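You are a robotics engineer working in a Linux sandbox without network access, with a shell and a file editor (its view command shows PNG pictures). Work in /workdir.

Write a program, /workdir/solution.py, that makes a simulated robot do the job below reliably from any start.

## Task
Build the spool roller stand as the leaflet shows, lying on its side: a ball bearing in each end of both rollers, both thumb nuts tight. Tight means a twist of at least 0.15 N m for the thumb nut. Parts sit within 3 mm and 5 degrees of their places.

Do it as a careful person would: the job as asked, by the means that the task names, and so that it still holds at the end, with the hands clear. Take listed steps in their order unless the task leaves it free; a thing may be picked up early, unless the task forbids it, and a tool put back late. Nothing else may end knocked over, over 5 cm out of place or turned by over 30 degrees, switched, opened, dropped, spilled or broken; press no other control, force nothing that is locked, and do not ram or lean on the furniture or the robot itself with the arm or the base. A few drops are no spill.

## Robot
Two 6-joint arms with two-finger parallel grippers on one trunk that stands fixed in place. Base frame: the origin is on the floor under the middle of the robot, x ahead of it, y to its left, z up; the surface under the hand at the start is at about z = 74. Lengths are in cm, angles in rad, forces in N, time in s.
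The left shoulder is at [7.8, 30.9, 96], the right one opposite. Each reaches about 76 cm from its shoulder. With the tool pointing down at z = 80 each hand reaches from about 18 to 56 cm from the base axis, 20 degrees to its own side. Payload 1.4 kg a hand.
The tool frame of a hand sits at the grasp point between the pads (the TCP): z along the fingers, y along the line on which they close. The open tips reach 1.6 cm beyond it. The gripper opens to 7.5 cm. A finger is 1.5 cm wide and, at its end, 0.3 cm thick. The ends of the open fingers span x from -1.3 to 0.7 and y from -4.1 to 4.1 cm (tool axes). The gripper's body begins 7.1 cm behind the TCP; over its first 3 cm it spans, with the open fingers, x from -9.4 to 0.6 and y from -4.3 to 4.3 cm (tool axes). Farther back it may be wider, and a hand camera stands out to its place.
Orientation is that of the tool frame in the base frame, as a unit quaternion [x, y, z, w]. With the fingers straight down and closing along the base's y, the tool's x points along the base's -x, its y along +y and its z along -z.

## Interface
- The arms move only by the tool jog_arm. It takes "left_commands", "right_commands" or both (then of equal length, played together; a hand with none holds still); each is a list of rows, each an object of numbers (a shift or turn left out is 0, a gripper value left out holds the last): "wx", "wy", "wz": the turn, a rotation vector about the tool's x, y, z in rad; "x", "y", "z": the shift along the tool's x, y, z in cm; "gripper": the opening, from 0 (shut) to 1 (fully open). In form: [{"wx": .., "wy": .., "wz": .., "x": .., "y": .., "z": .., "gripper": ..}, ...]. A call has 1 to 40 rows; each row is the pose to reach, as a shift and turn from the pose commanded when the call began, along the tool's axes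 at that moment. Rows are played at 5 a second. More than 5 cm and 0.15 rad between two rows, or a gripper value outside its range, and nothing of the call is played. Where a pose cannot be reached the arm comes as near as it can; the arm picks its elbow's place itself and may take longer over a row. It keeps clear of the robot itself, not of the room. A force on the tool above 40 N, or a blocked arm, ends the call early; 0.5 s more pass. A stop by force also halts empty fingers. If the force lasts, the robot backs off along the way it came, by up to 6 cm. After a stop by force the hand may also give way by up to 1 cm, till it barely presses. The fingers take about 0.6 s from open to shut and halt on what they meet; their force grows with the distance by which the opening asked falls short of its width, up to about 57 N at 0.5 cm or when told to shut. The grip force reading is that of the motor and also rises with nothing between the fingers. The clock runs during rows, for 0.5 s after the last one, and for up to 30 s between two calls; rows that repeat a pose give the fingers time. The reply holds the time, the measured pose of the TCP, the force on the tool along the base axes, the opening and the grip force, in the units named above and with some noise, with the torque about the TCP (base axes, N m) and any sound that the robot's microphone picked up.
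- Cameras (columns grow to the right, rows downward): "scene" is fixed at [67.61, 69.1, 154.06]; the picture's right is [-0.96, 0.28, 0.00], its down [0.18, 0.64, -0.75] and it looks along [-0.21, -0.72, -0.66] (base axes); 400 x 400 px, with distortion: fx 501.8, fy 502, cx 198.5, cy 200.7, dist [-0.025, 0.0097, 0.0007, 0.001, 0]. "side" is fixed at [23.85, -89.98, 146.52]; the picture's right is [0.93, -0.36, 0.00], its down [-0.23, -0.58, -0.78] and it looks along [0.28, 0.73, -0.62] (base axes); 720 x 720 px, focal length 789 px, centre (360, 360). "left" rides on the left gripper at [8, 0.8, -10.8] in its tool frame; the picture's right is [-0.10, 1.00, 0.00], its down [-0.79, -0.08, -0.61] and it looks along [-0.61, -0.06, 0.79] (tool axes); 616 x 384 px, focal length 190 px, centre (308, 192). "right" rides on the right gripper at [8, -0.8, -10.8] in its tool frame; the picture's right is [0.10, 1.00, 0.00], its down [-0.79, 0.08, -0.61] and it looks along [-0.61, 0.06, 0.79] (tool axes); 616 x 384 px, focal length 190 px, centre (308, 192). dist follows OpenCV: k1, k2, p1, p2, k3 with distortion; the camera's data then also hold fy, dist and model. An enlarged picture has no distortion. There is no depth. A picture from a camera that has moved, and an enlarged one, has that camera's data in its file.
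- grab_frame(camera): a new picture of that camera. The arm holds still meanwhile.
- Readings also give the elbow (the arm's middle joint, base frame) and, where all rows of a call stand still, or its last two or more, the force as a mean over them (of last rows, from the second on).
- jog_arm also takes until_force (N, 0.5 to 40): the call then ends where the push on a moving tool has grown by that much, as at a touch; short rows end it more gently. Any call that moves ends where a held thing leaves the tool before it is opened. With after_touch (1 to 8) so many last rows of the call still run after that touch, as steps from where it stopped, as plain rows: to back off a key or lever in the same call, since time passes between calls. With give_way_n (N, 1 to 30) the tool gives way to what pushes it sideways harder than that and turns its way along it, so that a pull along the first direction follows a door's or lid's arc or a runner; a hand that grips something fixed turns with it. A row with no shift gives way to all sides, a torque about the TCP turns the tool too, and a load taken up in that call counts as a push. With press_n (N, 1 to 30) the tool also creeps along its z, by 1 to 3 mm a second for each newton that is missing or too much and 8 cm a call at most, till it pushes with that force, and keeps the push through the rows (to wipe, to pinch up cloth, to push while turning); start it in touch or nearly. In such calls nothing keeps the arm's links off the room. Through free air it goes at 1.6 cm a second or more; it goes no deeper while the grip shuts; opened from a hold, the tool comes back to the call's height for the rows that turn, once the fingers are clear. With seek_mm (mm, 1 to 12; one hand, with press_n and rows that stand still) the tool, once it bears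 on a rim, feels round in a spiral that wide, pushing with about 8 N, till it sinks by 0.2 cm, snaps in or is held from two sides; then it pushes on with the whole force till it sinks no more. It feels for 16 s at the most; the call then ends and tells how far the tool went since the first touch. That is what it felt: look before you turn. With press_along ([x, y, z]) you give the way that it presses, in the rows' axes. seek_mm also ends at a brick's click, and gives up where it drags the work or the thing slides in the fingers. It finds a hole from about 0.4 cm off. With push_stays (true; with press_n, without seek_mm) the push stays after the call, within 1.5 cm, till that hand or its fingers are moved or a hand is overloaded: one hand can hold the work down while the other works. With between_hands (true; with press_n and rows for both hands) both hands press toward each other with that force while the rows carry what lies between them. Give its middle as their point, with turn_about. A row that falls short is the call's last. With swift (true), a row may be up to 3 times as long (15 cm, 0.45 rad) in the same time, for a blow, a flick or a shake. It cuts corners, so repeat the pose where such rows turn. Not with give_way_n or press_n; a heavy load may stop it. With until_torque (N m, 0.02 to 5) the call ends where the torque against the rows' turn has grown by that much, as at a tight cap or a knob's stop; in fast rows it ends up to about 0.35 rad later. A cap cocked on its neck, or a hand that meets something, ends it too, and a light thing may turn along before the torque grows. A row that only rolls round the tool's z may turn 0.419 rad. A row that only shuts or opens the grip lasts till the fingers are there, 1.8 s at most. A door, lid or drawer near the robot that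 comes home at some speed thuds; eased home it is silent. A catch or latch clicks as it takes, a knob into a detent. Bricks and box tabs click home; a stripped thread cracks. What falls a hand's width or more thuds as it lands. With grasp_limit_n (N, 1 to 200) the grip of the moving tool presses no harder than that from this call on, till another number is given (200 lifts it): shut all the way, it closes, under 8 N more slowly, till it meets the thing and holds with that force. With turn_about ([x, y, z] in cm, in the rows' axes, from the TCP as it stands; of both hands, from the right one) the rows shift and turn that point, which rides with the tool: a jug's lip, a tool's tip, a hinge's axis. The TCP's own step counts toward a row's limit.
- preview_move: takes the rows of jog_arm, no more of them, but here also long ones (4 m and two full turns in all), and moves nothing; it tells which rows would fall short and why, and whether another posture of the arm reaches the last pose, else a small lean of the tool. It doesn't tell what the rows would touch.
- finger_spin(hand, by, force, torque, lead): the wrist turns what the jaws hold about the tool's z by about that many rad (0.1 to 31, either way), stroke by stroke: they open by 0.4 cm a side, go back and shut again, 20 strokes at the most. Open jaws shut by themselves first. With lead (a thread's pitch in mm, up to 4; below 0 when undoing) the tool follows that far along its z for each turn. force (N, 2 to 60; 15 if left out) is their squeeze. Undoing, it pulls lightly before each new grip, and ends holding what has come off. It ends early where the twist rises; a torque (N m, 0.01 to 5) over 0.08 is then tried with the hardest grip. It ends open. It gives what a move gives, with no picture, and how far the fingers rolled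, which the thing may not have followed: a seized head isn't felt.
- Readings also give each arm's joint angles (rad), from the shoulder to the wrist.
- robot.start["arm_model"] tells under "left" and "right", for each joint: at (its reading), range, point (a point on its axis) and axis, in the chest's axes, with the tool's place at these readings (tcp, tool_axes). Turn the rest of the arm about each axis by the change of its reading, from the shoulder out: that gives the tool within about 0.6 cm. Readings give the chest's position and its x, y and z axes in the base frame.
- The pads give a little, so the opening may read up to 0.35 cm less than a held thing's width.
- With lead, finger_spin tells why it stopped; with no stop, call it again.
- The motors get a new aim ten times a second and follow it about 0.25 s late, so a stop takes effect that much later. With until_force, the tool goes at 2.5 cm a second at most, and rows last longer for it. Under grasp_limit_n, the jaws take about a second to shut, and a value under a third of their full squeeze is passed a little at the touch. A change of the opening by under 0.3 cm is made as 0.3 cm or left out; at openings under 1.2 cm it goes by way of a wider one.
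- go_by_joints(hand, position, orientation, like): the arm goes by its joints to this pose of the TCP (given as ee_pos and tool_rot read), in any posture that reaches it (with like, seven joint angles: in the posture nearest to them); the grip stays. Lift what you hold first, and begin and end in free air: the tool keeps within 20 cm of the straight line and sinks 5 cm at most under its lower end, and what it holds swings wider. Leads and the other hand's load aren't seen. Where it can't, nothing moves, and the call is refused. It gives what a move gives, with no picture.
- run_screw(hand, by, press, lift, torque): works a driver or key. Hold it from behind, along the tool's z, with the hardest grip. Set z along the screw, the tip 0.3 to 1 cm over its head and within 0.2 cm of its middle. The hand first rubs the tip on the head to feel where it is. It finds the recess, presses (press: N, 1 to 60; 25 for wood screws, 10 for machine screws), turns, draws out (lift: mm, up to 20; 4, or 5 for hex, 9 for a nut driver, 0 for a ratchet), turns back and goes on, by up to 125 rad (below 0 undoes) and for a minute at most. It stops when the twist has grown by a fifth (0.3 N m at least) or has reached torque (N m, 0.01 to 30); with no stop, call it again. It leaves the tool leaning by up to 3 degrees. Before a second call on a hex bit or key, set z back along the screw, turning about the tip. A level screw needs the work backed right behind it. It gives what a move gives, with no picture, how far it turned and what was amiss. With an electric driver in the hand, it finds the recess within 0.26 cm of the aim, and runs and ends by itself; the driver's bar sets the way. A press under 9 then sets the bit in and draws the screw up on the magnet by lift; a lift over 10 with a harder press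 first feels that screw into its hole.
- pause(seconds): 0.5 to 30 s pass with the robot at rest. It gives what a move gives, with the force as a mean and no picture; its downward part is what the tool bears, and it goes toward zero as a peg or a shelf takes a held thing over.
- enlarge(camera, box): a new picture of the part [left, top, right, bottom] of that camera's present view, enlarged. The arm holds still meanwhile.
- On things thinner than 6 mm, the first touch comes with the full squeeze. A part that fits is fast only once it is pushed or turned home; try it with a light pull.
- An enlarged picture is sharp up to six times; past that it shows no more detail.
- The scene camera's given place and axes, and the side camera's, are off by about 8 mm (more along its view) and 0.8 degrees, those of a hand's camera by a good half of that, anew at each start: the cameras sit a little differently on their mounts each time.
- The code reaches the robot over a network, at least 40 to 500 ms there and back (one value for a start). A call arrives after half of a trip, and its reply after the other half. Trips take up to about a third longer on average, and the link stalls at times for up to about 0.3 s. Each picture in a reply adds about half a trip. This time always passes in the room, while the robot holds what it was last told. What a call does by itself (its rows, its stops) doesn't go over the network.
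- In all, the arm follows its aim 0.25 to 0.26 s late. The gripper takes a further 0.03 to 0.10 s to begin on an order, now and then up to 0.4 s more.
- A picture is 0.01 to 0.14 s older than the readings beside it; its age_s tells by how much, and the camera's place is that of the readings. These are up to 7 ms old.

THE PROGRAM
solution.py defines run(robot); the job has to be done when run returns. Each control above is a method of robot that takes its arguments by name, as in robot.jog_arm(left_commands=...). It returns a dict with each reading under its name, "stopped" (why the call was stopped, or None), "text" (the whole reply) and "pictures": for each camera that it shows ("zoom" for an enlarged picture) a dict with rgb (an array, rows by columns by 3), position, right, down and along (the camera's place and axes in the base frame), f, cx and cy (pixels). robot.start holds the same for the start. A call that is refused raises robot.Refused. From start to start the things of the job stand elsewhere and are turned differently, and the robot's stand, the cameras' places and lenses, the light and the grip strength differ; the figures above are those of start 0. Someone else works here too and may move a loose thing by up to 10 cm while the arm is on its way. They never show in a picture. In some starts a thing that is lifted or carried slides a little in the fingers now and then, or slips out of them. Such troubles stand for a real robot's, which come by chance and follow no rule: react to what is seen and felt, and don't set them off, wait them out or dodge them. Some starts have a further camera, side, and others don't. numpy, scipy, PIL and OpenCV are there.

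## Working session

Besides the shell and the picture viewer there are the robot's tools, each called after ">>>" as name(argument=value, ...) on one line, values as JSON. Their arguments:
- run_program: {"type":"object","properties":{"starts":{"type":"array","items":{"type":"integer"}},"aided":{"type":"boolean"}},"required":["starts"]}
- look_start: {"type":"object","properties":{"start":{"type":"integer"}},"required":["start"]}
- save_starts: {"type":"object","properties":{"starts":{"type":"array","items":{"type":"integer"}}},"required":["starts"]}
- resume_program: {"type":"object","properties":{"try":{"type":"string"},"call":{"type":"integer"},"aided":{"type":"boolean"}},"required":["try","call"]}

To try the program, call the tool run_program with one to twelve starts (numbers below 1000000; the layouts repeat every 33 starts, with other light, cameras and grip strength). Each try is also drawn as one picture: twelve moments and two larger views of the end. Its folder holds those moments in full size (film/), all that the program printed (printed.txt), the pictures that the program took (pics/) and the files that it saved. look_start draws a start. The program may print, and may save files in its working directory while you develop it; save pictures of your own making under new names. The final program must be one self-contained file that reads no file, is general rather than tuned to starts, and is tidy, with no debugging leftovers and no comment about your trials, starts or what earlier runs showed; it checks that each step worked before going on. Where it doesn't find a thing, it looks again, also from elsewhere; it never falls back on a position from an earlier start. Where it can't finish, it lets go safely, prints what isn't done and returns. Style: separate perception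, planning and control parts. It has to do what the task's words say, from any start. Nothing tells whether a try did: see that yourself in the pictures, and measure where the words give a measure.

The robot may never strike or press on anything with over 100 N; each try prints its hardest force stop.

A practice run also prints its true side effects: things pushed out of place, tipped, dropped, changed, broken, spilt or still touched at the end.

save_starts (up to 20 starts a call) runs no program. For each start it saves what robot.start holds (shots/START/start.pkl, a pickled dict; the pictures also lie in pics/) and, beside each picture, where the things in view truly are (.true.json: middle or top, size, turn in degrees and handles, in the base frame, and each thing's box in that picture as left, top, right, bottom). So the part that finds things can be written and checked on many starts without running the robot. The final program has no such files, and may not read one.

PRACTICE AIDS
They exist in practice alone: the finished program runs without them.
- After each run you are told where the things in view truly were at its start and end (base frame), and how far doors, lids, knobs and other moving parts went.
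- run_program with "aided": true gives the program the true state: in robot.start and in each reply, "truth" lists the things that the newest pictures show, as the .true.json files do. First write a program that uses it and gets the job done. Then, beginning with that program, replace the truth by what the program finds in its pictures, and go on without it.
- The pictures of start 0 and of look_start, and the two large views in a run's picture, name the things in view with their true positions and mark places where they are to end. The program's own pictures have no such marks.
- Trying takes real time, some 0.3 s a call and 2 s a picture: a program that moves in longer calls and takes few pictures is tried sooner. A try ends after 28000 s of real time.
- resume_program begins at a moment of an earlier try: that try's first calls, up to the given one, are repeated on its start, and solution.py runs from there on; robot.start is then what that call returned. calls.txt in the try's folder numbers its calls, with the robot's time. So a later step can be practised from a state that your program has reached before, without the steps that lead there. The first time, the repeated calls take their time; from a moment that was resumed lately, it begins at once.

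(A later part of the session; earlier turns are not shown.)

```bash
cd /workdir && cat src/g_arm.py src/h_cell.py src/i_scout.py
```

```text
# ======================================================================================
# Control: one arm and its gripper
# ======================================================================================

KEEP = np.nan                     # as an opening: the fingers stay as they are


class Arm:
    """Plays paths of joint angles, leading each joint by what its friction held it back at the last arrival."""
    ROW_KEYS = ("x", "y", "z", "wx", "wy", "wz")
    ROWS_PER_CALL = 40
    USUAL_LAG = np.array([0.001, 0.003, 0.006, -0.011, 0.006, 0.01])

    def __init__(self, robot, hand, belief):
        self.robot, self.hand, self.belief = robot, hand, belief
        self.chain = belief.chains[hand]
        self.command = tool_reading(robot.start, hand)
        self.lead = self.lag = self.USUAL_LAG
        self.reply = robot.start
        self.squeezing = False
        self.partner = None

    @property
    def joints(self):
        return self.belief.joints[self.hand]

    @property
    def width(self):
        return self.belief.openings[self.hand]

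    @property
    def twist(self):
        """The torque on the tool about the vertical."""
        return float(self.reply[self.hand + "_moment"][2])

    def take_reply(self, reply):
        self.reply = reply
        self.belief.arm_moved(self.hand, self.chain.inverse(tool_reading(reply, self.hand), self.joints)[0])
        self.belief.openings[self.hand] = float(reply[self.hand + "_width"])

    def check_load(self):
        load = self.belief.loads[self.hand]
        if load and self.width < max(load.width - 0.5, load.width / 2):
            self.belief.loads[self.hand] = None
            self.belief.lose(load.shape, self.belief.tool(self.hand) @ load.pose)
            raise Trouble(f"the {load.shape.name} has left the fingers")

    def send(self, commands, openings=KEEP):
        """Plays commanded poses, each with its opening of the fingers; tells whether all of them were played.

        A stop makes the measured pose the commanded one, for both arms.
        """
        steps = self.in_small_steps(commands, np.broadcast_to(openings, len(commands)))
        for first in range(0, len(steps), self.ROWS_PER_CALL):
            chunk = steps[first:first + self.ROWS_PER_CALL]
            rows = [self.row(*step) for step in chunk]
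            self.take_reply(self.robot.jog_arm(**{self.hand + "_commands": rows}))
            cut_short = self.reply["stopped"] or "out of reach" in self.reply["text"]
            self.command = tool_reading(self.reply, self.hand) if cut_short else chunk[-1][0]
            if self.reply["stopped"]:
                self.partner.take_reply(self.reply)
                self.partner.command = tool_reading(self.reply, self.partner.hand)
            self.check_load()
            if cut_short:
                return False
        return True

    def row(self, command, opening):
        row = dict(zip(self.ROW_KEYS, map(float, difference(self.command, command))))
        if not np.isnan(opening):
            row["gripper"] = float(np.clip(opening / FULL_OPENING, 0, 1))
            self.squeezing = opening == 0
        return row

    def in_small_steps(self, commands, openings):
        steps = []
        for (before, after), opening in zip(itertools.pairwise([self.command, *commands]), openings):
            change = difference(before, after)
            count = int(max(norm(change[:3]) / 4.6, norm(change[3:]) / 0.145)) + 1
            steps += [(blend(before, after, k / count), opening) for k in range(1, count + 1)]
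        return steps

    def follow(self, path, lead, openings=()):
        """Plays joint angles; the fingers take the openings row by row, and keep the last one."""
        aims = np.clip(np.vstack([path, path[-1]]) + lead, self.chain.low + 0.002, self.chain.high - 0.002)
        return self.send(self.chain.forward(aims), np.r_[openings, np.full(len(aims), KEEP)][:len(aims)])

    def arrive(self, path, openings=(), gain=1.0, aloft=False):
        """Follows a path that ends in free air, and learns how far the joints stay behind.

        Aloft, where nothing can hold the arm up, a large lag means that the command is not what it was taken to be.
        """
        if not self.follow(path, self.lead, openings):
            return False
        lag = self.lead + path[-1] - self.joints
        if lag[3] > 0.035 and self.joints[3] > self.chain.high[3] - 0.2:
            self.chain.high[3] = self.joints[3]
            return False
        if aloft and np.abs(lag - self.USUAL_LAG).max() > 0.035:
            self.lead = self.lag = self.USUAL_LAG
            self.command = self.chain.forward(self.joints + self.lag)
            return False
        if np.abs(lag).max() > 0.05:
            return False
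        self.lag, self.lead = lag, self.lead + (lag - self.lead) * [gain, gain, gain, gain, 1, 1]
        return True

    def grip(self, *openings):
        """Moves the fingers alone, through these openings."""
        return self.send([self.command] * len(openings), openings)


# ======================================================================================
# Control: both hands together
# ======================================================================================

class Cell:
    """Both hands with their eyes, and the small moves that every step is made of."""

    def __init__(self, robot):
        self.belief = Belief(robot.start)
        self.bench = BenchMap()
        self.planner = Planner(self.belief, self.bench)
        self.arms = {hand: Arm(robot, hand, self.belief) for hand in HANDS}
        self.eyes = {hand: Eye(robot, hand, self.belief) for hand in HANDS}
        for hand, arm in self.arms.items():
            arm.partner = self.arms[OTHER[hand]]

    def tool(self, hand):
        return self.belief.tool(hand)

    def travel(self, hand, target, opening=KEEP):
        """Goes to a pose over all the parts; the fingers take the opening once they are clear."""
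        aloft = self.planner.lifted(hand, target)[2, 3] < target[2, 3] + 0.1
        for _ in range(3):
            rise, rest = self.planner.route(hand, target)
            if self.arms[hand].arrive(np.vstack([rise, rest]), [KEEP] * (len(rise) + 1) + [opening], aloft=aloft):
                return
        raise Trouble(f"the {hand} arm did not get to its place")

    def nudge(self, hand, target, point=FINGERTIPS, gain=1.0):
        if not self.arms[hand].arrive(self.planner.correction(hand, target, point), gain=gain):
            raise Trouble(f"the {hand} arm was held up")

    def slide(self, hand, target, step=1.0, start=None):
        arm = self.arms[hand]
        return arm.follow(self.planner.line(hand, target, step, start), arm.lag)

    def rise(self, hand, height, step=0.5):
        self.slide(hand, shifted(self.tool(hand), UP * height), step)

    def shut(self, hand, width):
        """Closes the fingers; tells whether they have met something that wide."""
        self.arms[hand].grip(*[width + 0.2] * 2, *[0] * 4)
        return self.grips(hand, width)

    def grips(self, hand, width):
        return -0.45 < self.arms[hand].width - width < 0.25

    def let_go(self, hand):
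        arm = self.arms[hand]
        self.belief.loads[hand] = None
        arm.grip(*[arm.width + 0.5] * 4, *[arm.width + 1.2] * 2)
        self.belief.arm_pushed(hand)

    def withdraw(self, hand):
        """Frees the fingers of anything but a load, and raises the hand above the parts."""
        if self.arms[hand].squeezing and not self.belief.loads[hand]:
            self.let_go(hand)
        self.slide(hand, self.planner.lifted(hand, self.tool(hand)), 1.0)

    def park(self, hand):
        """Takes the hand out of the other one's way; a load stays well over the bench."""
        side = SIDES[hand]
        place = pose((25, side * 46, 97), tool_rotation(side * 30 * DEG, 10 * DEG))
        if self.belief.loads[hand]:
            tilt = np.clip(tilt_of(self.tool(hand)), 0, 40 * DEG)
            place = self.planner.lifted(hand, pose((42, side * 38, BENCH), tool_rotation(0, tilt)))
        if norm(self.tool(hand)[:3, 3] - place[:3, 3]) > 4:
            self.travel(hand, place)

    def look_from(self, hand, view):
        """A wide picture from this pose of the tool."""
        self.park(OTHER[hand])
        view = self.planner.lifted(hand, view)
        if norm(difference(self.tool(hand), view)) > 1.5:
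            self.travel(hand, view)
        return self.eyes[hand].snap()

    def finds(self, hand, thing, pictures=None):
        """Looks at a thing, and once more if it does not show at first."""
        if self.eyes[hand].locate(thing, pictures):
            return True
        self.belief.arm_pushed(hand)
        self.belief.loosen(thing, 0.5, 0.08)
        return self.eyes[hand].locate(thing)

    def locate(self, hand, thing, shift, turn, pictures=None):
        """Looks at a thing that may have moved by about so much; a loose part that has gone is forgotten."""
        self.belief.loosen(thing, shift, turn)
        if not self.finds(hand, thing, pictures):
            self.forget(thing)
            raise Missing(f"the {thing.shape.name} is not where it was")

    def forget(self, thing):
        if thing is not self.belief.stand:
            self.belief.remove(thing)
            self.belief.lose(thing.shape, thing.pose)

    def review(self, hand, picture, near):
        """Forgets the loose parts around a place that are no longer there; tells whether all still are."""
        around = [thing for thing in self.belief.things if thing is not self.belief.stand
                  and norm(thing.place[:2] - near[:2]) < 20 and self.eyes[hand].share_in_view(thing) > 0.8]
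        gone = [thing for thing in around if not self.finds(hand, thing, [picture])]
        for thing in gone:
            self.forget(thing)
        return not gone

    def come_down(self, hand, target, opening=KEEP):
        """Travels to a pose over the bench, after a look whether anything around there has been moved."""
        self.travel(hand, self.planner.lifted(hand, target), opening)
        if not self.review(hand, self.eyes[hand].snap(), target[:3, 3]):
            raise Missing("a part is not where it was")
        self.travel(hand, target)

    def reach_for(self, hand, thing, hold, rise):
        """Brings the open fingers down around a thing, looking at it on the way."""
        self.come_down(hand, shifted(thing.pose @ hold.tool, UP * rise), hold.opening)
        self.locate(hand, thing, 0.2, 0.02)
        self.nudge(hand, shifted(thing.pose @ hold.tool, UP * (rise - 0.9)))
        self.rise(hand, (thing.pose @ hold.tool)[2, 3] - self.tool(hand)[2, 3])
        self.locate(hand, thing, 0.05, 0.01)


class Plunge:
    """Moves a hand along the vertical through its present pose, which has the given level."""

    def __init__(self, cell, hand, level):
        self.cell, self.hand, self.level = cell, hand, level
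        self.zero = shifted(cell.tool(hand), -UP * level)

    def to(self, level, step):
        if level != self.level:
            self.cell.slide(self.hand, shifted(self.zero, UP * level), step, shifted(self.zero, UP * self.level))
            self.level = level


# ======================================================================================
# The job: finding the parts
# ======================================================================================

def kind_of(shape):
    return PLATE if isinstance(shape, Plate) else shape


class Scout:
    """Looks over the bench for parts."""
    VIEWS = (((40, 16, 93), 45, 0), ((46, 40, 93), 55, 5), ((47, 24, 93), -20, 10),      # place, course and tilt
             ((40, 8, 93), -70, 0), ((29, 16, 93), 0, 0))                                # of the left hand

    def __init__(self, cell):
        self.cell, self.belief, self.planner = cell, cell.belief, cell.planner
        self.votes = collections.Counter()         # how much oftener each thing has been seen than missed
        self.surveyed = False

    def views(self, hand):
        side = SIDES[hand]
        return [pose((x, side * y, z), tool_rotation(side * course * DEG, tilt * DEG))
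                for (x, y, z), course, tilt in self.VIEWS]

    def calibrate(self, hand):
        self.cell.park(OTHER[hand])
        for view in self.views(hand):
            self.cell.travel(hand, view)
            if self.cell.eyes[hand].calibrate():
                return
        raise Trouble(f"the {hand} camera does not show the fingers clearly")

    def survey(self):
        """Finds the parts and the bare bench; seeing the parts from many sides also tells the arms' errors."""
        shots = []
        for hand, eye in self.cell.eyes.items():
            self.calibrate(hand)
            for view in self.views(hand):
                picture = self.cell.look_from(hand, view)
                shots.append((eye, picture, self.belief.joints[hand]))
                self.recount(eye, picture)
                for kind in (PLATE, BRACE, ROLLER, NUT, BEARING):
                    self.votes.update(self.discover(eye, picture, kind, kind.rests[0], 0.6 if kind is PLATE else 0.02))
        self.sort_out()
        self.cell.bench.draw([eye.aim(picture, self.belief.tool(eye.hand, joints)) for eye, picture, joints in shots])
        self.surveyed = True

    def recount(self, eye, picture):
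        for thing in sorted(self.belief.things, key=lambda thing: thing.shape.depth_error):
            if norm(thing.place - picture.pose[:3, 3]) < 55 and eye.share_in_view(thing) > 0.8:
                self.votes[thing] += 1 if eye.locate(thing, [picture]) or eye.locate(thing) else -1
                if not self.votes[thing]:
                    self.belief.remove(thing)

    def taken(self, kind, where, but=None):
        """Whether a known part of this kind is at this place."""
        pieces = [piece for thing in self.belief.things if thing is not but for piece in thing.shape.pieces(thing.pose)]
        middles = [apply(other, UP * shape.height / 2) for shape, other in pieces if kind_of(shape) is kind.part]
        return any(norm(middle[:2] - where[:2, 3]) < min(2 * LOOKS[kind].spread, 5.0) for middle in middles)

    def discover(self, eye, picture, kind, rest, rise):
        """Takes those sightings into the belief, one by one, that a close-up bears out."""
        for where in sightings(eye.aim(picture), colour_masks(picture), kind, rest):
            if self.taken(kind, where):
                continue
            thing = self.belief.add(kind, where, 1.0, 0.15 if LOOKS[kind].long else 2.0, rise)
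            if eye.share_in_view(thing) > 0.8 and eye.examine(thing, [picture]).good(kind.evidence - 0.05, 10):
                fit = eye.examine(thing, [eye.snap(apply(where, kind.skin()), 2.0)])
                if fit.good(kind.evidence + 0.1) and not self.taken(kind, fit.pose, thing) and self.belief.correct(eye.hand, thing, fit):
                    yield thing
                    continue
            self.belief.remove(thing)

    def sort_out(self):
        """Tells the plates apart by their height, and keeps the parts that have been seen most often."""
        for plate in self.belief.all(PLATE):
            plate.shape = AXLE_PLATE if plate.place[2] < BENCH + PLATE.rests[0] else SIDE_PLATE
        for shape, count in NEEDED.items():
            for thing in sorted(self.belief.all(shape), key=lambda thing: -self.votes[thing])[count:]:
                self.belief.remove(thing)
        for plate in self.belief.all(AXLE_PLATE) + self.belief.all(SIDE_PLATE):
            self.settle(plate)

    def settle(self, thing):
        """Puts a thing whose height was open on what it usually rests on, if it is about that high."""
        rest = min(thing.shape.rests, key=lambda rest: abs(BENCH + rest - thing.place[2]))
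        if thing.shape is AXLE_PLATE or thing.place[2] < BENCH or abs(BENCH + rest - thing.place[2]) < 0.45:
            self.belief.rest_at(thing, rest)
        if thing.shape is AXLE_PLATE:
            thing.shape = Stand()

    def around(self, point):
        """Wide pictures of a place from three sides, each with the eye that took it."""
        hand = self.planner.nearer_hand(point)
        for swerve in (0, 50, -50):
            yield self.cell.eyes[hand], self.cell.look_from(hand, self.planner.vantage(hand, point, swerve * DEG))

    def tour(self, point):
        """Wide pictures of a place, and then of all the bench."""
        yield from self.around(point)
        first = self.planner.nearer_hand(point)
        for hand in (first, OTHER[first]):
            for view in self.views(hand):
                yield self.cell.eyes[hand], self.cell.look_from(hand, view)

    def restock(self):
        for shape in NEEDED:
            if self.belief.lacking(shape) > 0:
                self.search(shape)

    def search(self, shape):
        """Looks for a part, upright or fallen, beginning where it was seen last."""
        near = np.r_[self.belief.last_seen[shape][:2], BENCH]
        ways = [way for way in LOOKS if way.part is kind_of(shape)]
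        for eye, picture in self.tour(near):
            self.cell.review(eye.hand, picture, near)
            for way in ways:
                for thing in self.discover(eye, picture, way, np.mean((shape if way is PLATE else way).rests), 0.6):
                    if way is PLATE:
                        low = thing.place[2] < BENCH + PLATE.rests[0]
                        thing.shape = AXLE_PLATE if low and not self.belief.stand else SIDE_PLATE
                    self.settle(thing)
                    if self.belief.lacking(shape) <= 0:
                        return
        raise Trouble(f"a {shape.name} is nowhere to be seen")

    def find_stand(self):
        """Makes sure where the stand is, and looks for it if it has gone."""
        stand = self.belief.stand
        for eye, picture in self.tour(stand.place + 6 * UP):
            before = stand.pose
            self.belief.loosen(stand, 0.3, 0.03)
            if eye.share_in_view(stand) > 0.25 and eye.locate(stand):
                return
            for where in stand_sightings(eye.aim(picture), stand.shape):
                if not self.taken(PLATE, where, stand) and self.is_stand(eye, where, heading(before)):
                    return
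            self.belief.put(stand, before, 1.0, 0.1)
        raise Trouble("the stand is nowhere to be seen")

    def is_stand(self, eye, where, last_heading):
        """Tries the stand both ways round at a sighting; in doubt it has been turned the shorter way."""
        stand = self.belief.stand
        picture = eye.snap(apply(where, stand.shape.skin()), 2.5)
        trials = []
        for guess in equivalents(stand.shape, where):
            self.belief.put(stand, guess, 1.0, 0.15)
            fit = eye.examine(stand, [picture])
            if fit.good(0.7):
                trials.append((fit.matched.mean() + 0.01 * np.cos(heading(guess) - last_heading), fit.pose))
        if trials:
            self.belief.put(stand, max(trials, key=lambda trial: trial[0])[1], 0.4, 0.03, 0.3)
            self.belief.rest_at(stand, 0.0)
        return bool(trials) and eye.locate(stand, [picture])
```

```bash
cd /workdir && cat src/j_fitter.py src/k_nuts.py
```

```text
# ======================================================================================
# The job: taking a part and fitting it
# ======================================================================================

GRIP_DOUBT = doubt_of(0.3, 0.04, 0.3, 0.01, 0.1, 0.01)


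@dataclass
class Seat:
    """Where a part belongs on the stand, and how far above that it first touches and is let go."""
    shape: Shape
    pose: np.ndarray
    entry: float
    release: float

    @property
    def span(self):
        """How far from the part's middle its fit is decided."""
        return {SIDE_PLATE: Plate.pitch, BRACE: Brace.tab_width / 2}.get(self.shape, 0.0)

    @property
    def tolerance(self):
        return 0.07 if self.span else 0.085

    @property
    def slack(self):
        """How far above its height of release the part may stay."""
        return 0.7 if self.shape is BEARING else 0.4

    @property
    def rises(self):
        return 0, self.entry - self.release + 2.5

    def goal(self, stand):
        return stand.pose @ shifted(self.pose, UP * self.release)


def seated(shape, end, height, release, touch=AxlePlate.height):
    return Seat(shape, pose((end * Plate.pitch, 0, height)), touch - height, release)


WAYS_ON = {LYING_ROLLER: [ROLLER, LYING_ROLLER]}       # how a part may be put down on its way to the stand
ENDS = (-1, 1)
SEATS = [*(seated(BEARING, end, 0.9, 0.8) for end in ENDS),
         seated(BRACE, 0, 0.1, -0.1, touch=Plate.thickness),
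         *(seated(ROLLER, end, 1.0, -0.1) for end in ENDS),
         *(seated(BEARING, end, 7.7, 0.75) for end in ENDS),
         seated(SIDE_PLATE, 0, SidePlate.seat, -0.1)]


def gripped(in_hand, hold):
    """Flat pads centre a part between them and take its roll away."""
    in_hand = inv(hold.swing) @ in_hand
    contact = apply(hold.tool @ hold.swing, FINGERTIPS)
    axis = in_hand[:3, 2]
    rotation = turn_between(axis, axis * [1, 0, 1]) @ in_hand[:3, :3]
    return pose(apply(in_hand, contact) * [1, 0, 1] - rotation @ contact, rotation)


class Fitter:
    """Takes parts and puts them on the stand."""

    def __init__(self, cell, scout):
        self.cell, self.belief, self.planner, self.scout = cell, cell.belief, cell.planner, scout
        self.settled = None           # the pose in which the stand was set out
        self.seat = SEATS[0]          # the seat that is being filled

    def pick(self, hand, thing, hold):
        cell = self.cell
        cell.park(OTHER[hand])
        cell.reach_for(hand, thing, hold, max(thing.shape.height + 3.2 - hold.tool[2, 3], 2.5))
        in_hand = gripped(inv(cell.tool(hand)) @ thing.pose, hold)
        if not cell.shut(hand, hold.width):
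            if hold.askew and cell.arms[hand].width > hold.width:
                self.draw_nearer(hand, thing)
            raise Trouble(f"the fingers missed the {thing.shape.name}")
        self.belief.loads[hand] = Load(thing.shape.part, in_hand @ hold.part, cell.arms[hand].width)
        self.belief.remove(thing)
        if thing.place[2] < BENCH + 0.3:
            cell.bench.bare |= cell.bench.beneath(thing.shape, thing.pose, 1.0)
        cell.rise(hand, 3.0)
        self.belief.arm_pushed(hand)
        self.locate_load(hand)

    def draw_nearer(self, hand, thing):
        """Pulls a far part that has jammed askew in the fingers to where it can be taken more squarely."""
        shift = -3.0 * radial(self.belief.chains[hand].bearing(thing.place))
        self.cell.slide(hand, shifted(self.cell.tool(hand), shift), 0.4)
        self.belief.put(thing, shifted(thing.pose, shift), 1.0, 0.15, 0.1)
        self.cell.withdraw(hand)
        self.cell.locate(hand, thing, 0, 0)

    def locate_load(self, hand, picture=None):
        eye = self.cell.eyes[hand]
        if not (eye.locate_load(GRIP_DOUBT, picture) or eye.locate_load(9 * GRIP_DOUBT)):
            raise Missing(f"the {self.belief.loads[hand].shape.name} does not show in the fingers")

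    def best_goal(self, hand, way, goals, rises):
        """The first of these poses, or one that looks like it, in which the hand can put its load down this way.

        A part that sits deep in the fingers has to be let go a little higher.
        """
        load, obstacles = self.belief.loads[hand], self.planner.obstacles()
        tool = way.inner @ inv(load.pose)
        for lift, goal in itertools.product((0, 0.2, 0.4, 0.6, 0.8), goals):
            cost, best = self.planner.best_pose(hand, way, shifted(goal, UP * lift), tool, load.width + 1.0, rises, obstacles)
            if np.isfinite(cost):
                return best
        raise Trouble(f"the {way.name} cannot be put down as it is held")

    def set_down(self, hand, spots, way=None):
        """Puts the load on the bench, in the first of these poses that the hand reaches."""
        cell, load = self.cell, self.belief.loads[hand]
        way = way or load.shape
        goal = self.best_goal(hand, way, spots, (0.5, 2)) @ way.inner
        cell.park(OTHER[hand])
        cell.come_down(hand, shifted(goal, 2 * UP) @ inv(load.pose))
        with contextlib.suppress(Missing):
            self.locate_load(hand)
        cell.nudge(hand, shifted(goal, UP) @ inv(load.pose))
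        cell.rise(hand, goal[2, 3] - 0.25 - (cell.tool(hand) @ load.pose)[2, 3], 0.2)
        where = upright(cell.tool(hand) @ load.pose @ inv(way.inner))
        cell.let_go(hand)
        thing = self.belief.add(way, shifted(where, UP * (BENCH - where[2, 3])), 0.3, 0.05)
        cell.withdraw(hand)
        cell.locate(hand, thing, 0, 0)

    def put_aside(self, hand):
        load = self.belief.loads[hand]
        if load:
            self.set_down(hand, self.planner.free_spots(load.shape, self.cell.tool(hand)[:3, 3]))

    def settle_stand(self):
        """Brings the stand to where both hands can work on it, unless it is there."""
        stand, hand = self.belief.stand, self.belief.holder_of(Stand)
        if hand:
            self.set_down(hand, self.planner.work_spots())
        elif self.settled is None or norm(difference(self.settled, stand.pose) * [1, 1, 0, 0, 0, 10]) > 3:
            spots, free = self.planner.work_spots(), [hand for hand in HANDS if not self.belief.loads[hand]]
            for spot in spots:
                _, hand, hold = self.planner.transfer(stand, spot, (0, 2), stand_holds(stand.shape), free)
                if hand:
                    self.pick(hand, stand, hold)
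                    self.set_down(hand, [spot] + spots)
                    break
        self.settled = self.belief.stand.pose

    def fetch(self, shape, plan):
        """Takes up the handiest part of this shape, by the plan that each gives; tells which hand has it."""
        for _ in range(3):
            (_, hand, hold), thing = min(((plan(thing), thing) for thing in self.belief.all(shape)),
                                         key=lambda option: option[0][0])
            if hand:
                self.pick(hand, thing, hold)
                return hand
            self.relay(shape, plan)
        raise Trouble(f"no hand can bring a {shape.name} to the stand")

    def relay(self, shape, plan):
        """Moves a part to where the plan works for it; if none can be moved, the stand has to make way."""
        for thing in self.belief.all(shape):
            for way in WAYS_ON.get(thing.shape, [thing.shape]):
                for spot in self.planner.free_spots(way, (thing.place + self.belief.stand.place) / 2):
                    _, hand, hold = self.planner.transfer(thing, spot, (0, 2), way=way)
                    if hand and plan(Thing(way, spot))[1]:
                        self.pick(hand, thing, hold)
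                        return self.set_down(hand, [spot], way)
        self.settled = None
        raise Trouble(f"no hand can take the {shape.name}")

    def fit(self, seat):
        stand, self.seat = self.belief.stand, seat
        if stand.shape.has(seat.shape, seat.pose):
            return
        hand = self.belief.holder_of(type(seat.shape)) or self.fetch(
            seat.shape, lambda thing: self.planner.transfer(thing, seat.goal(stand), seat.rises))
        goal = self.best_goal(hand, seat.shape, [seat.goal(stand)], seat.rises)
        local = inv(stand.pose) @ goal
        seat = replace(seat, pose=pose(seat.pose[:3, 3], local[:3, :3]), release=local[2, 3] - seat.pose[2, 3])
        self.cell.park(OTHER[hand])
        self.insert(hand, seat)
        self.belief.lose(seat.shape, goal)
        self.cell.let_go(hand)
        self.cell.rise(hand, 1.5)
        if self.height_in_seat(hand, seat.shape, seat.pose) is None:
            raise Missing(f"the {seat.shape.name} does not show in its seat")

    def height_in_seat(self, hand, shape, seat):
        """How far above this pose on the stand the part shows, if it does; the belief follows the answer."""
        eye, stand = self.cell.eyes[hand], self.belief.stand
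        stand.shape = stand.shape.plus(shape, seat)
        self.belief.loosen(stand, 0.15, 0.02)
        pictures = [eye.close_up(stand), eye.snap(apply(stand.pose @ seat, shape.skin()))]
        step = eye.part_on_stand(shape, seat, pictures[1]) if self.cell.finds(hand, stand, pictures) else None
        if step is not None and abs(step[2]) < 0.3:
            return step[2]
        stand.shape = stand.shape.without(shape, seat)
        return None

    def inspect(self):
        """Looks from several sides whether a part that was lost near its seat is in it."""
        seat = self.seat
        place = (self.belief.stand.pose @ seat.pose)[:3, 3]
        if self.belief.lacking(seat.shape) > 0 and norm(self.belief.last_seen[seat.shape][:2] - place[:2]) < 6:
            for eye, _ in self.scout.around(place + UP * seat.shape.height / 2):
                if self.height_in_seat(eye.hand, seat.shape, seat.pose) is not None:
                    return

    def measure(self, hand, seat, shift=0.0):
        """Looks at the part in the fingers, and at the stand, which may have been pushed by about so much."""
        eye, load, stand = self.cell.eyes[hand], self.belief.loads[hand], self.belief.stand
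        near = np.vstack([apply(self.cell.tool(hand) @ load.pose, load.shape.skin()),
                          apply(stand.pose @ seat.pose, UP * (seat.entry - 1.5))])
        self.belief.loosen(stand, shift, shift / 10)
        pictures = [eye.close_up(stand), eye.snap(near, 0.8)]
        self.locate_load(hand, pictures[1])
        self.cell.locate(hand, stand, 0, 0, pictures)

    def offset(self, hand, seat):
        return difference(self.belief.stand.pose @ seat.pose, self.cell.tool(hand) @ self.belief.loads[hand].pose)

    def above(self, hand, seat, rise):
        return self.belief.stand.pose @ shifted(seat.pose, UP * rise) @ inv(self.belief.loads[hand].pose)

    def miss(self, hand, seat):
        """How far the part's worst point is beside its way down."""
        offset = self.offset(hand, seat)
        return np.hypot(offset[0], abs(offset[1]) + abs(offset[5]) * seat.span)

    def approach(self, hand, seat):
        """Brings the part over its seat, by way of a place from which the side plate does not hide the stand."""
        self.belief.loosen(self.belief.stand, 0.2, 0.02)
        if seat.shape is SIDE_PLATE:
            target = self.above(hand, seat, seat.entry + 2.0)
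            ahead, aside = unit(target[:3, :2].T * [1, 1, 0]) * [[-1], [1]]
            views = np.array([shifted(target, ahead * a + aside * b) for a in (0, 2, 4) for b in (-8, -6.5, 6.5, 8)])
            costs = 0.1 * self.planner.reach_costs(hand, views, (0,)) + 0.01 * np.linalg.norm(views - target, axis=(1, 2))
            costs -= [self.cell.eyes[hand].share_in_view(self.belief.stand, view) for view in views]
            self.cell.travel(hand, views[costs.argmin()])
            self.measure(hand, seat)
        self.cell.travel(hand, self.above(hand, seat, seat.entry + 1.5))
        self.measure(hand, seat)

    def line_up(self, hand, seat):
        for count in range(1, 6):
            point = self.belief.loads[hand].pose[:3, 3]
            self.cell.nudge(hand, self.above(hand, seat, seat.entry + 0.4), point, 1 / count)
            self.measure(hand, seat)
            if self.miss(hand, seat) < seat.tolerance:
                return

    def level_reached(self, hand, seat):
        """How high over its seat the part is; a push bends the arm in ways that only a look shows."""
        self.belief.arm_pushed(hand)
        with contextlib.suppress(Missing):
            self.measure(hand, seat, 0.1)
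        return self.offset(hand, seat)[2]

    def aimed_anew(self, hand, seat):
        """A part that rests on the axle's tip is at a known height, which tells how far its look errs along the view."""
        tool, stand = self.cell.tool(hand), self.belief.stand
        ray = unit(apply(tool, self.belief.loads[hand].pose[:3, 3]) - apply(tool, Belief.CAMERA_AT)) @ stand.pose[:3, :3]
        error = (self.offset(hand, seat)[2] - seat.entry + 0.05) / min(ray[2], -0.4)
        return replace(seat, pose=shifted(seat.pose, ray * np.clip(0.8 * error, -0.2, 0.2)))

    def insert(self, hand, seat):
        self.approach(hand, seat)
        for _ in range(3):
            self.line_up(hand, seat)
            plunge = Plunge(self.cell, hand, self.offset(hand, seat)[2])
            inside = max(seat.entry - 0.75, seat.release)
            plunge.to(inside, 0.14)
            if self.offset(hand, seat)[2] < inside + 0.12 or self.level_reached(hand, seat) < inside + 0.4:
                if inside - seat.release > 2:
                    plunge.to(seat.release + 1.2, 0.5)
                for overdrive in (0, 0.3, 0.6):
                    plunge.to(seat.release - overdrive, 0.14)
                    if self.level_reached(hand, seat) < seat.release + seat.slack:
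                        return
            elif not seat.span:
                seat = self.aimed_anew(hand, seat)
            plunge.to(seat.entry + 1.3, 0.4)
            self.measure(hand, seat, 0.2)
        raise Trouble(f"the {seat.shape.name} does not go in")


# ======================================================================================
# The job: the thumb nuts
# ======================================================================================

class Spinner:
    """Starts a thumb nut, runs it down and tightens it, stroke by stroke, while the other hand steadies the stand."""
    OPENING = 2 * Nut.radius + 2.4
    NEARLY_HOME = 0.085           # a nut has to be this near its seat to count as tight
    SHORT_STROKE = 35 * DEG
    PRESS = 0.6                   # aiming so far below the nut makes its thread take
    TIGHT = 0.15                  # the twist, in N m, that the hands have to feel beyond that of a free nut

    def __init__(self, cell, fitter):
        self.cell, self.belief, self.planner, self.fitter = cell, cell.belief, cell.planner, fitter
        self.heights = dict.fromkeys(ENDS, Nut.start)      # of each nut on the stand, by its turns

    def axle(self, end, height):
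        return apply(self.belief.stand.pose, (end * Plate.pitch, 0, height))

    def nut_pose(self, end):
        return pose((end * Plate.pitch, 0, self.heights[end]))

    def set_height(self, end, height):
        self.heights[end] = np.clip(height, Nut.seat, Nut.start)
        self.belief.stand.shape = self.belief.stand.shape.plus(NUT, self.nut_pose(end))

    def turn_to_go(self, end):
        return 2 * np.pi * (self.heights[end] - Nut.seat) / Nut.lead

    def fasten(self, end):
        cell, stand = self.cell, self.belief.stand
        _, hold, sweep = self.planner.teamwork(stand.pose, end)
        if sweep is None:
            self.fitter.settled = None
            raise Trouble("the hands cannot work on the stand together")
        hand, helper = sweep.hand, OTHER[sweep.hand]
        seat = seated(NUT, end, Nut.seat, Nut.start - Nut.seat)
        self.fitter.seat = replace(seat, pose=shifted(seat.pose, UP * seat.release))
        self.fitter.put_aside(helper)
        if not self.belief.loads[hand] and not stand.shape.has(NUT, self.nut_pose(end)):
            self.fetch(hand, seat, stand.pose @ hold.tool)
        cell.park(hand)
        self.steady(helper, hold)
        if self.belief.loads[hand]:
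            self.start(hand, end, seat)
        self.run_home(end, sweep)
        cell.withdraw(hand)
        cell.park(hand)
        cell.withdraw(helper)

    def fetch(self, hand, seat, partner):
        """Takes up a nut, at a tilt that leaves a long first stroke beside the other hand."""
        goal = seat.goal(self.belief.stand)
        holds = [replace(hold, cost=self.planner.sweep(hand, goal[:3, 3], [tilt_of(hold.tool)], partner)[0])
                 for hold in HOLDS[NUT][::2]]
        self.fitter.fetch(NUT, lambda nut: self.planner.transfer(nut, goal, seat.rises, holds, [hand]))

    def steady(self, hand, hold):
        """Takes the side plate by one end, and presses the stand lightly on the bench."""
        self.cell.reach_for(hand, self.belief.stand, hold, 3.5)
        if not self.cell.shut(hand, hold.width):
            raise Trouble("the fingers missed the stand")
        self.cell.rise(hand, -0.3)
        self.belief.arm_pushed(hand)
        self.belief.loosen(self.belief.stand, 0.2, 0.02)

    def start(self, hand, end, seat):
        """Puts the nut in the fingers on its axle, and gives it its first stroke."""
        cell, load, stand = self.cell, self.belief.loads[hand], self.belief.stand
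        _, sweep = self.planner.sweep(hand, self.axle(end, Nut.start), [tilt_of(inv(load.pose))], cell.tool(OTHER[hand]))
        if sweep is None:
            raise Trouble("the thumb nut cannot be turned as it is held")
        turn = sweep.first - course_of(stand.pose @ inv(load.pose))
        seat = replace(seat, pose=seat.pose @ pose(rotation=rot_z(turn)))
        self.fitter.approach(hand, seat)
        self.fitter.line_up(hand, seat)
        start = shifted(cell.tool(hand), UP * (seat.release - self.fitter.offset(hand, seat)[2]))
        cell.slide(hand, start, 0.2)
        self.belief.loads[hand] = None
        self.set_height(end, Nut.start)
        self.stroke(hand, end, start, apply(start, load.pose[:3, 3]), sweep.span)

    def run_home(self, end, sweep):
        """Turns the nut till it has withstood two strokes in a row, or more if they were weak; the last ones are short."""
        free, firm = [], []
        for _ in range(int(self.turn_to_go(end) / sweep.span) + 20):
            angle = min(max(self.turn_to_go(end) - 10 * DEG, self.SHORT_STROKE), sweep.span)
            start, centre = self.wind_back(end, replace(sweep, first=sweep.last + angle))
            twist = self.stroke(sweep.hand, end, start, centre, angle)
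            if self.heights[end] > Nut.seat + self.NEARLY_HOME:
                if twist is None:
                    raise Trouble("the fingers have slipped off the thumb nut")
                free.append(twist)
            elif twist is None:
                firm += firm[-1:]
            else:
                excess = twist - np.median(free[-5:] or [0.05])
                firm = firm + [excess] if excess > self.TIGHT else []
            if len(firm) >= 2 and sum(firm) > 5 * self.TIGHT:
                return
        raise Trouble("the thumb nut does not get tight")

    def wind_back(self, end, sweep):
        """Opens the fingers and takes them round to where a stroke begins; gives the tool's pose and its pivot."""
        cell, hand, arm = self.cell, sweep.hand, self.cell.arms[sweep.hand]
        target = nut_tool(self.axle(end, self.heights[end]), sweep.first, sweep.tilt)
        if not arm.squeezing:
            cell.travel(hand, shifted(target, 2 * UP), self.OPENING)
        elif not arm.arrive(self.planner.way_back(hand, target, self.axle(end, 0)), [KEEP, self.OPENING], 0.6):
            raise Trouble(f"the {hand} arm was held up")
        self.look(hand, end)
        for _ in range(2):
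            target = nut_tool(self.axle(end, self.heights[end]), sweep.first, sweep.tilt)
            if norm(apply(target, FINGERTIPS) - apply(cell.tool(hand), FINGERTIPS)) > 0.22:
                cell.nudge(hand, target, gain=0.6)
        start, centre = cell.tool(hand), self.axle(end, self.heights[end] + 0.9)
        return start, centre + start[:3, 1] * ((start[:3, 3] - centre) @ start[:3, 1])

    def stroke(self, hand, end, start, centre, angle):
        """Closes the fingers on the nut, presses and turns it; gives the twist between the hands, unless they slip off."""
        arm, short = self.cell.arms[hand], self.heights[end] < Nut.seat + self.NEARLY_HOME / 2
        advance = Nut.lead * angle / (2 * np.pi)
        low = shifted(start, -UP * (0.1 if short else self.PRESS))
        path = np.vstack([self.planner.eased(hand, np.array([start] * 4 + [blend(start, low, 0.5), low])),
                          self.planner.arc(hand, low, centre, angle, 0.08 if short else 0.135, advance)])
        whole = arm.follow(path, arm.lag, [0] if arm.squeezing else [2 * Nut.radius + 0.2, 0])
        self.belief.arm_pushed(hand)
        self.set_height(end, self.heights[end] - advance)
        if whole and self.cell.grips(hand, 2 * Nut.radius):
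            return (arm.twist - float(arm.reply[OTHER[hand] + "_moment"][2])) / 2
        return None

    def look(self, hand, end):
        """Finds the stand, and checks that the nut has kept up with its count; one well on its thread cannot have gone."""
        eye, stand, seat = self.cell.eyes[hand], self.belief.stand, self.nut_pose(end)
        self.belief.loosen(stand, 0.1, 0.015)
        picture = eye.close_up(stand)
        if not self.cell.finds(hand, stand, [picture]):
            return
        step = eye.part_on_stand(NUT, seat, picture)
        if step is not None and abs(step[2]) < 0.5:
            self.set_height(end, self.heights[end] + max(step[2] - 0.25, 0))
        elif self.heights[end] > Nut.start - 0.15:
            stand.shape = stand.shape.without(NUT, seat)
            self.belief.lose(NUT, stand.pose @ seat)
            raise Missing("the thumb nut does not show on its axle")
```

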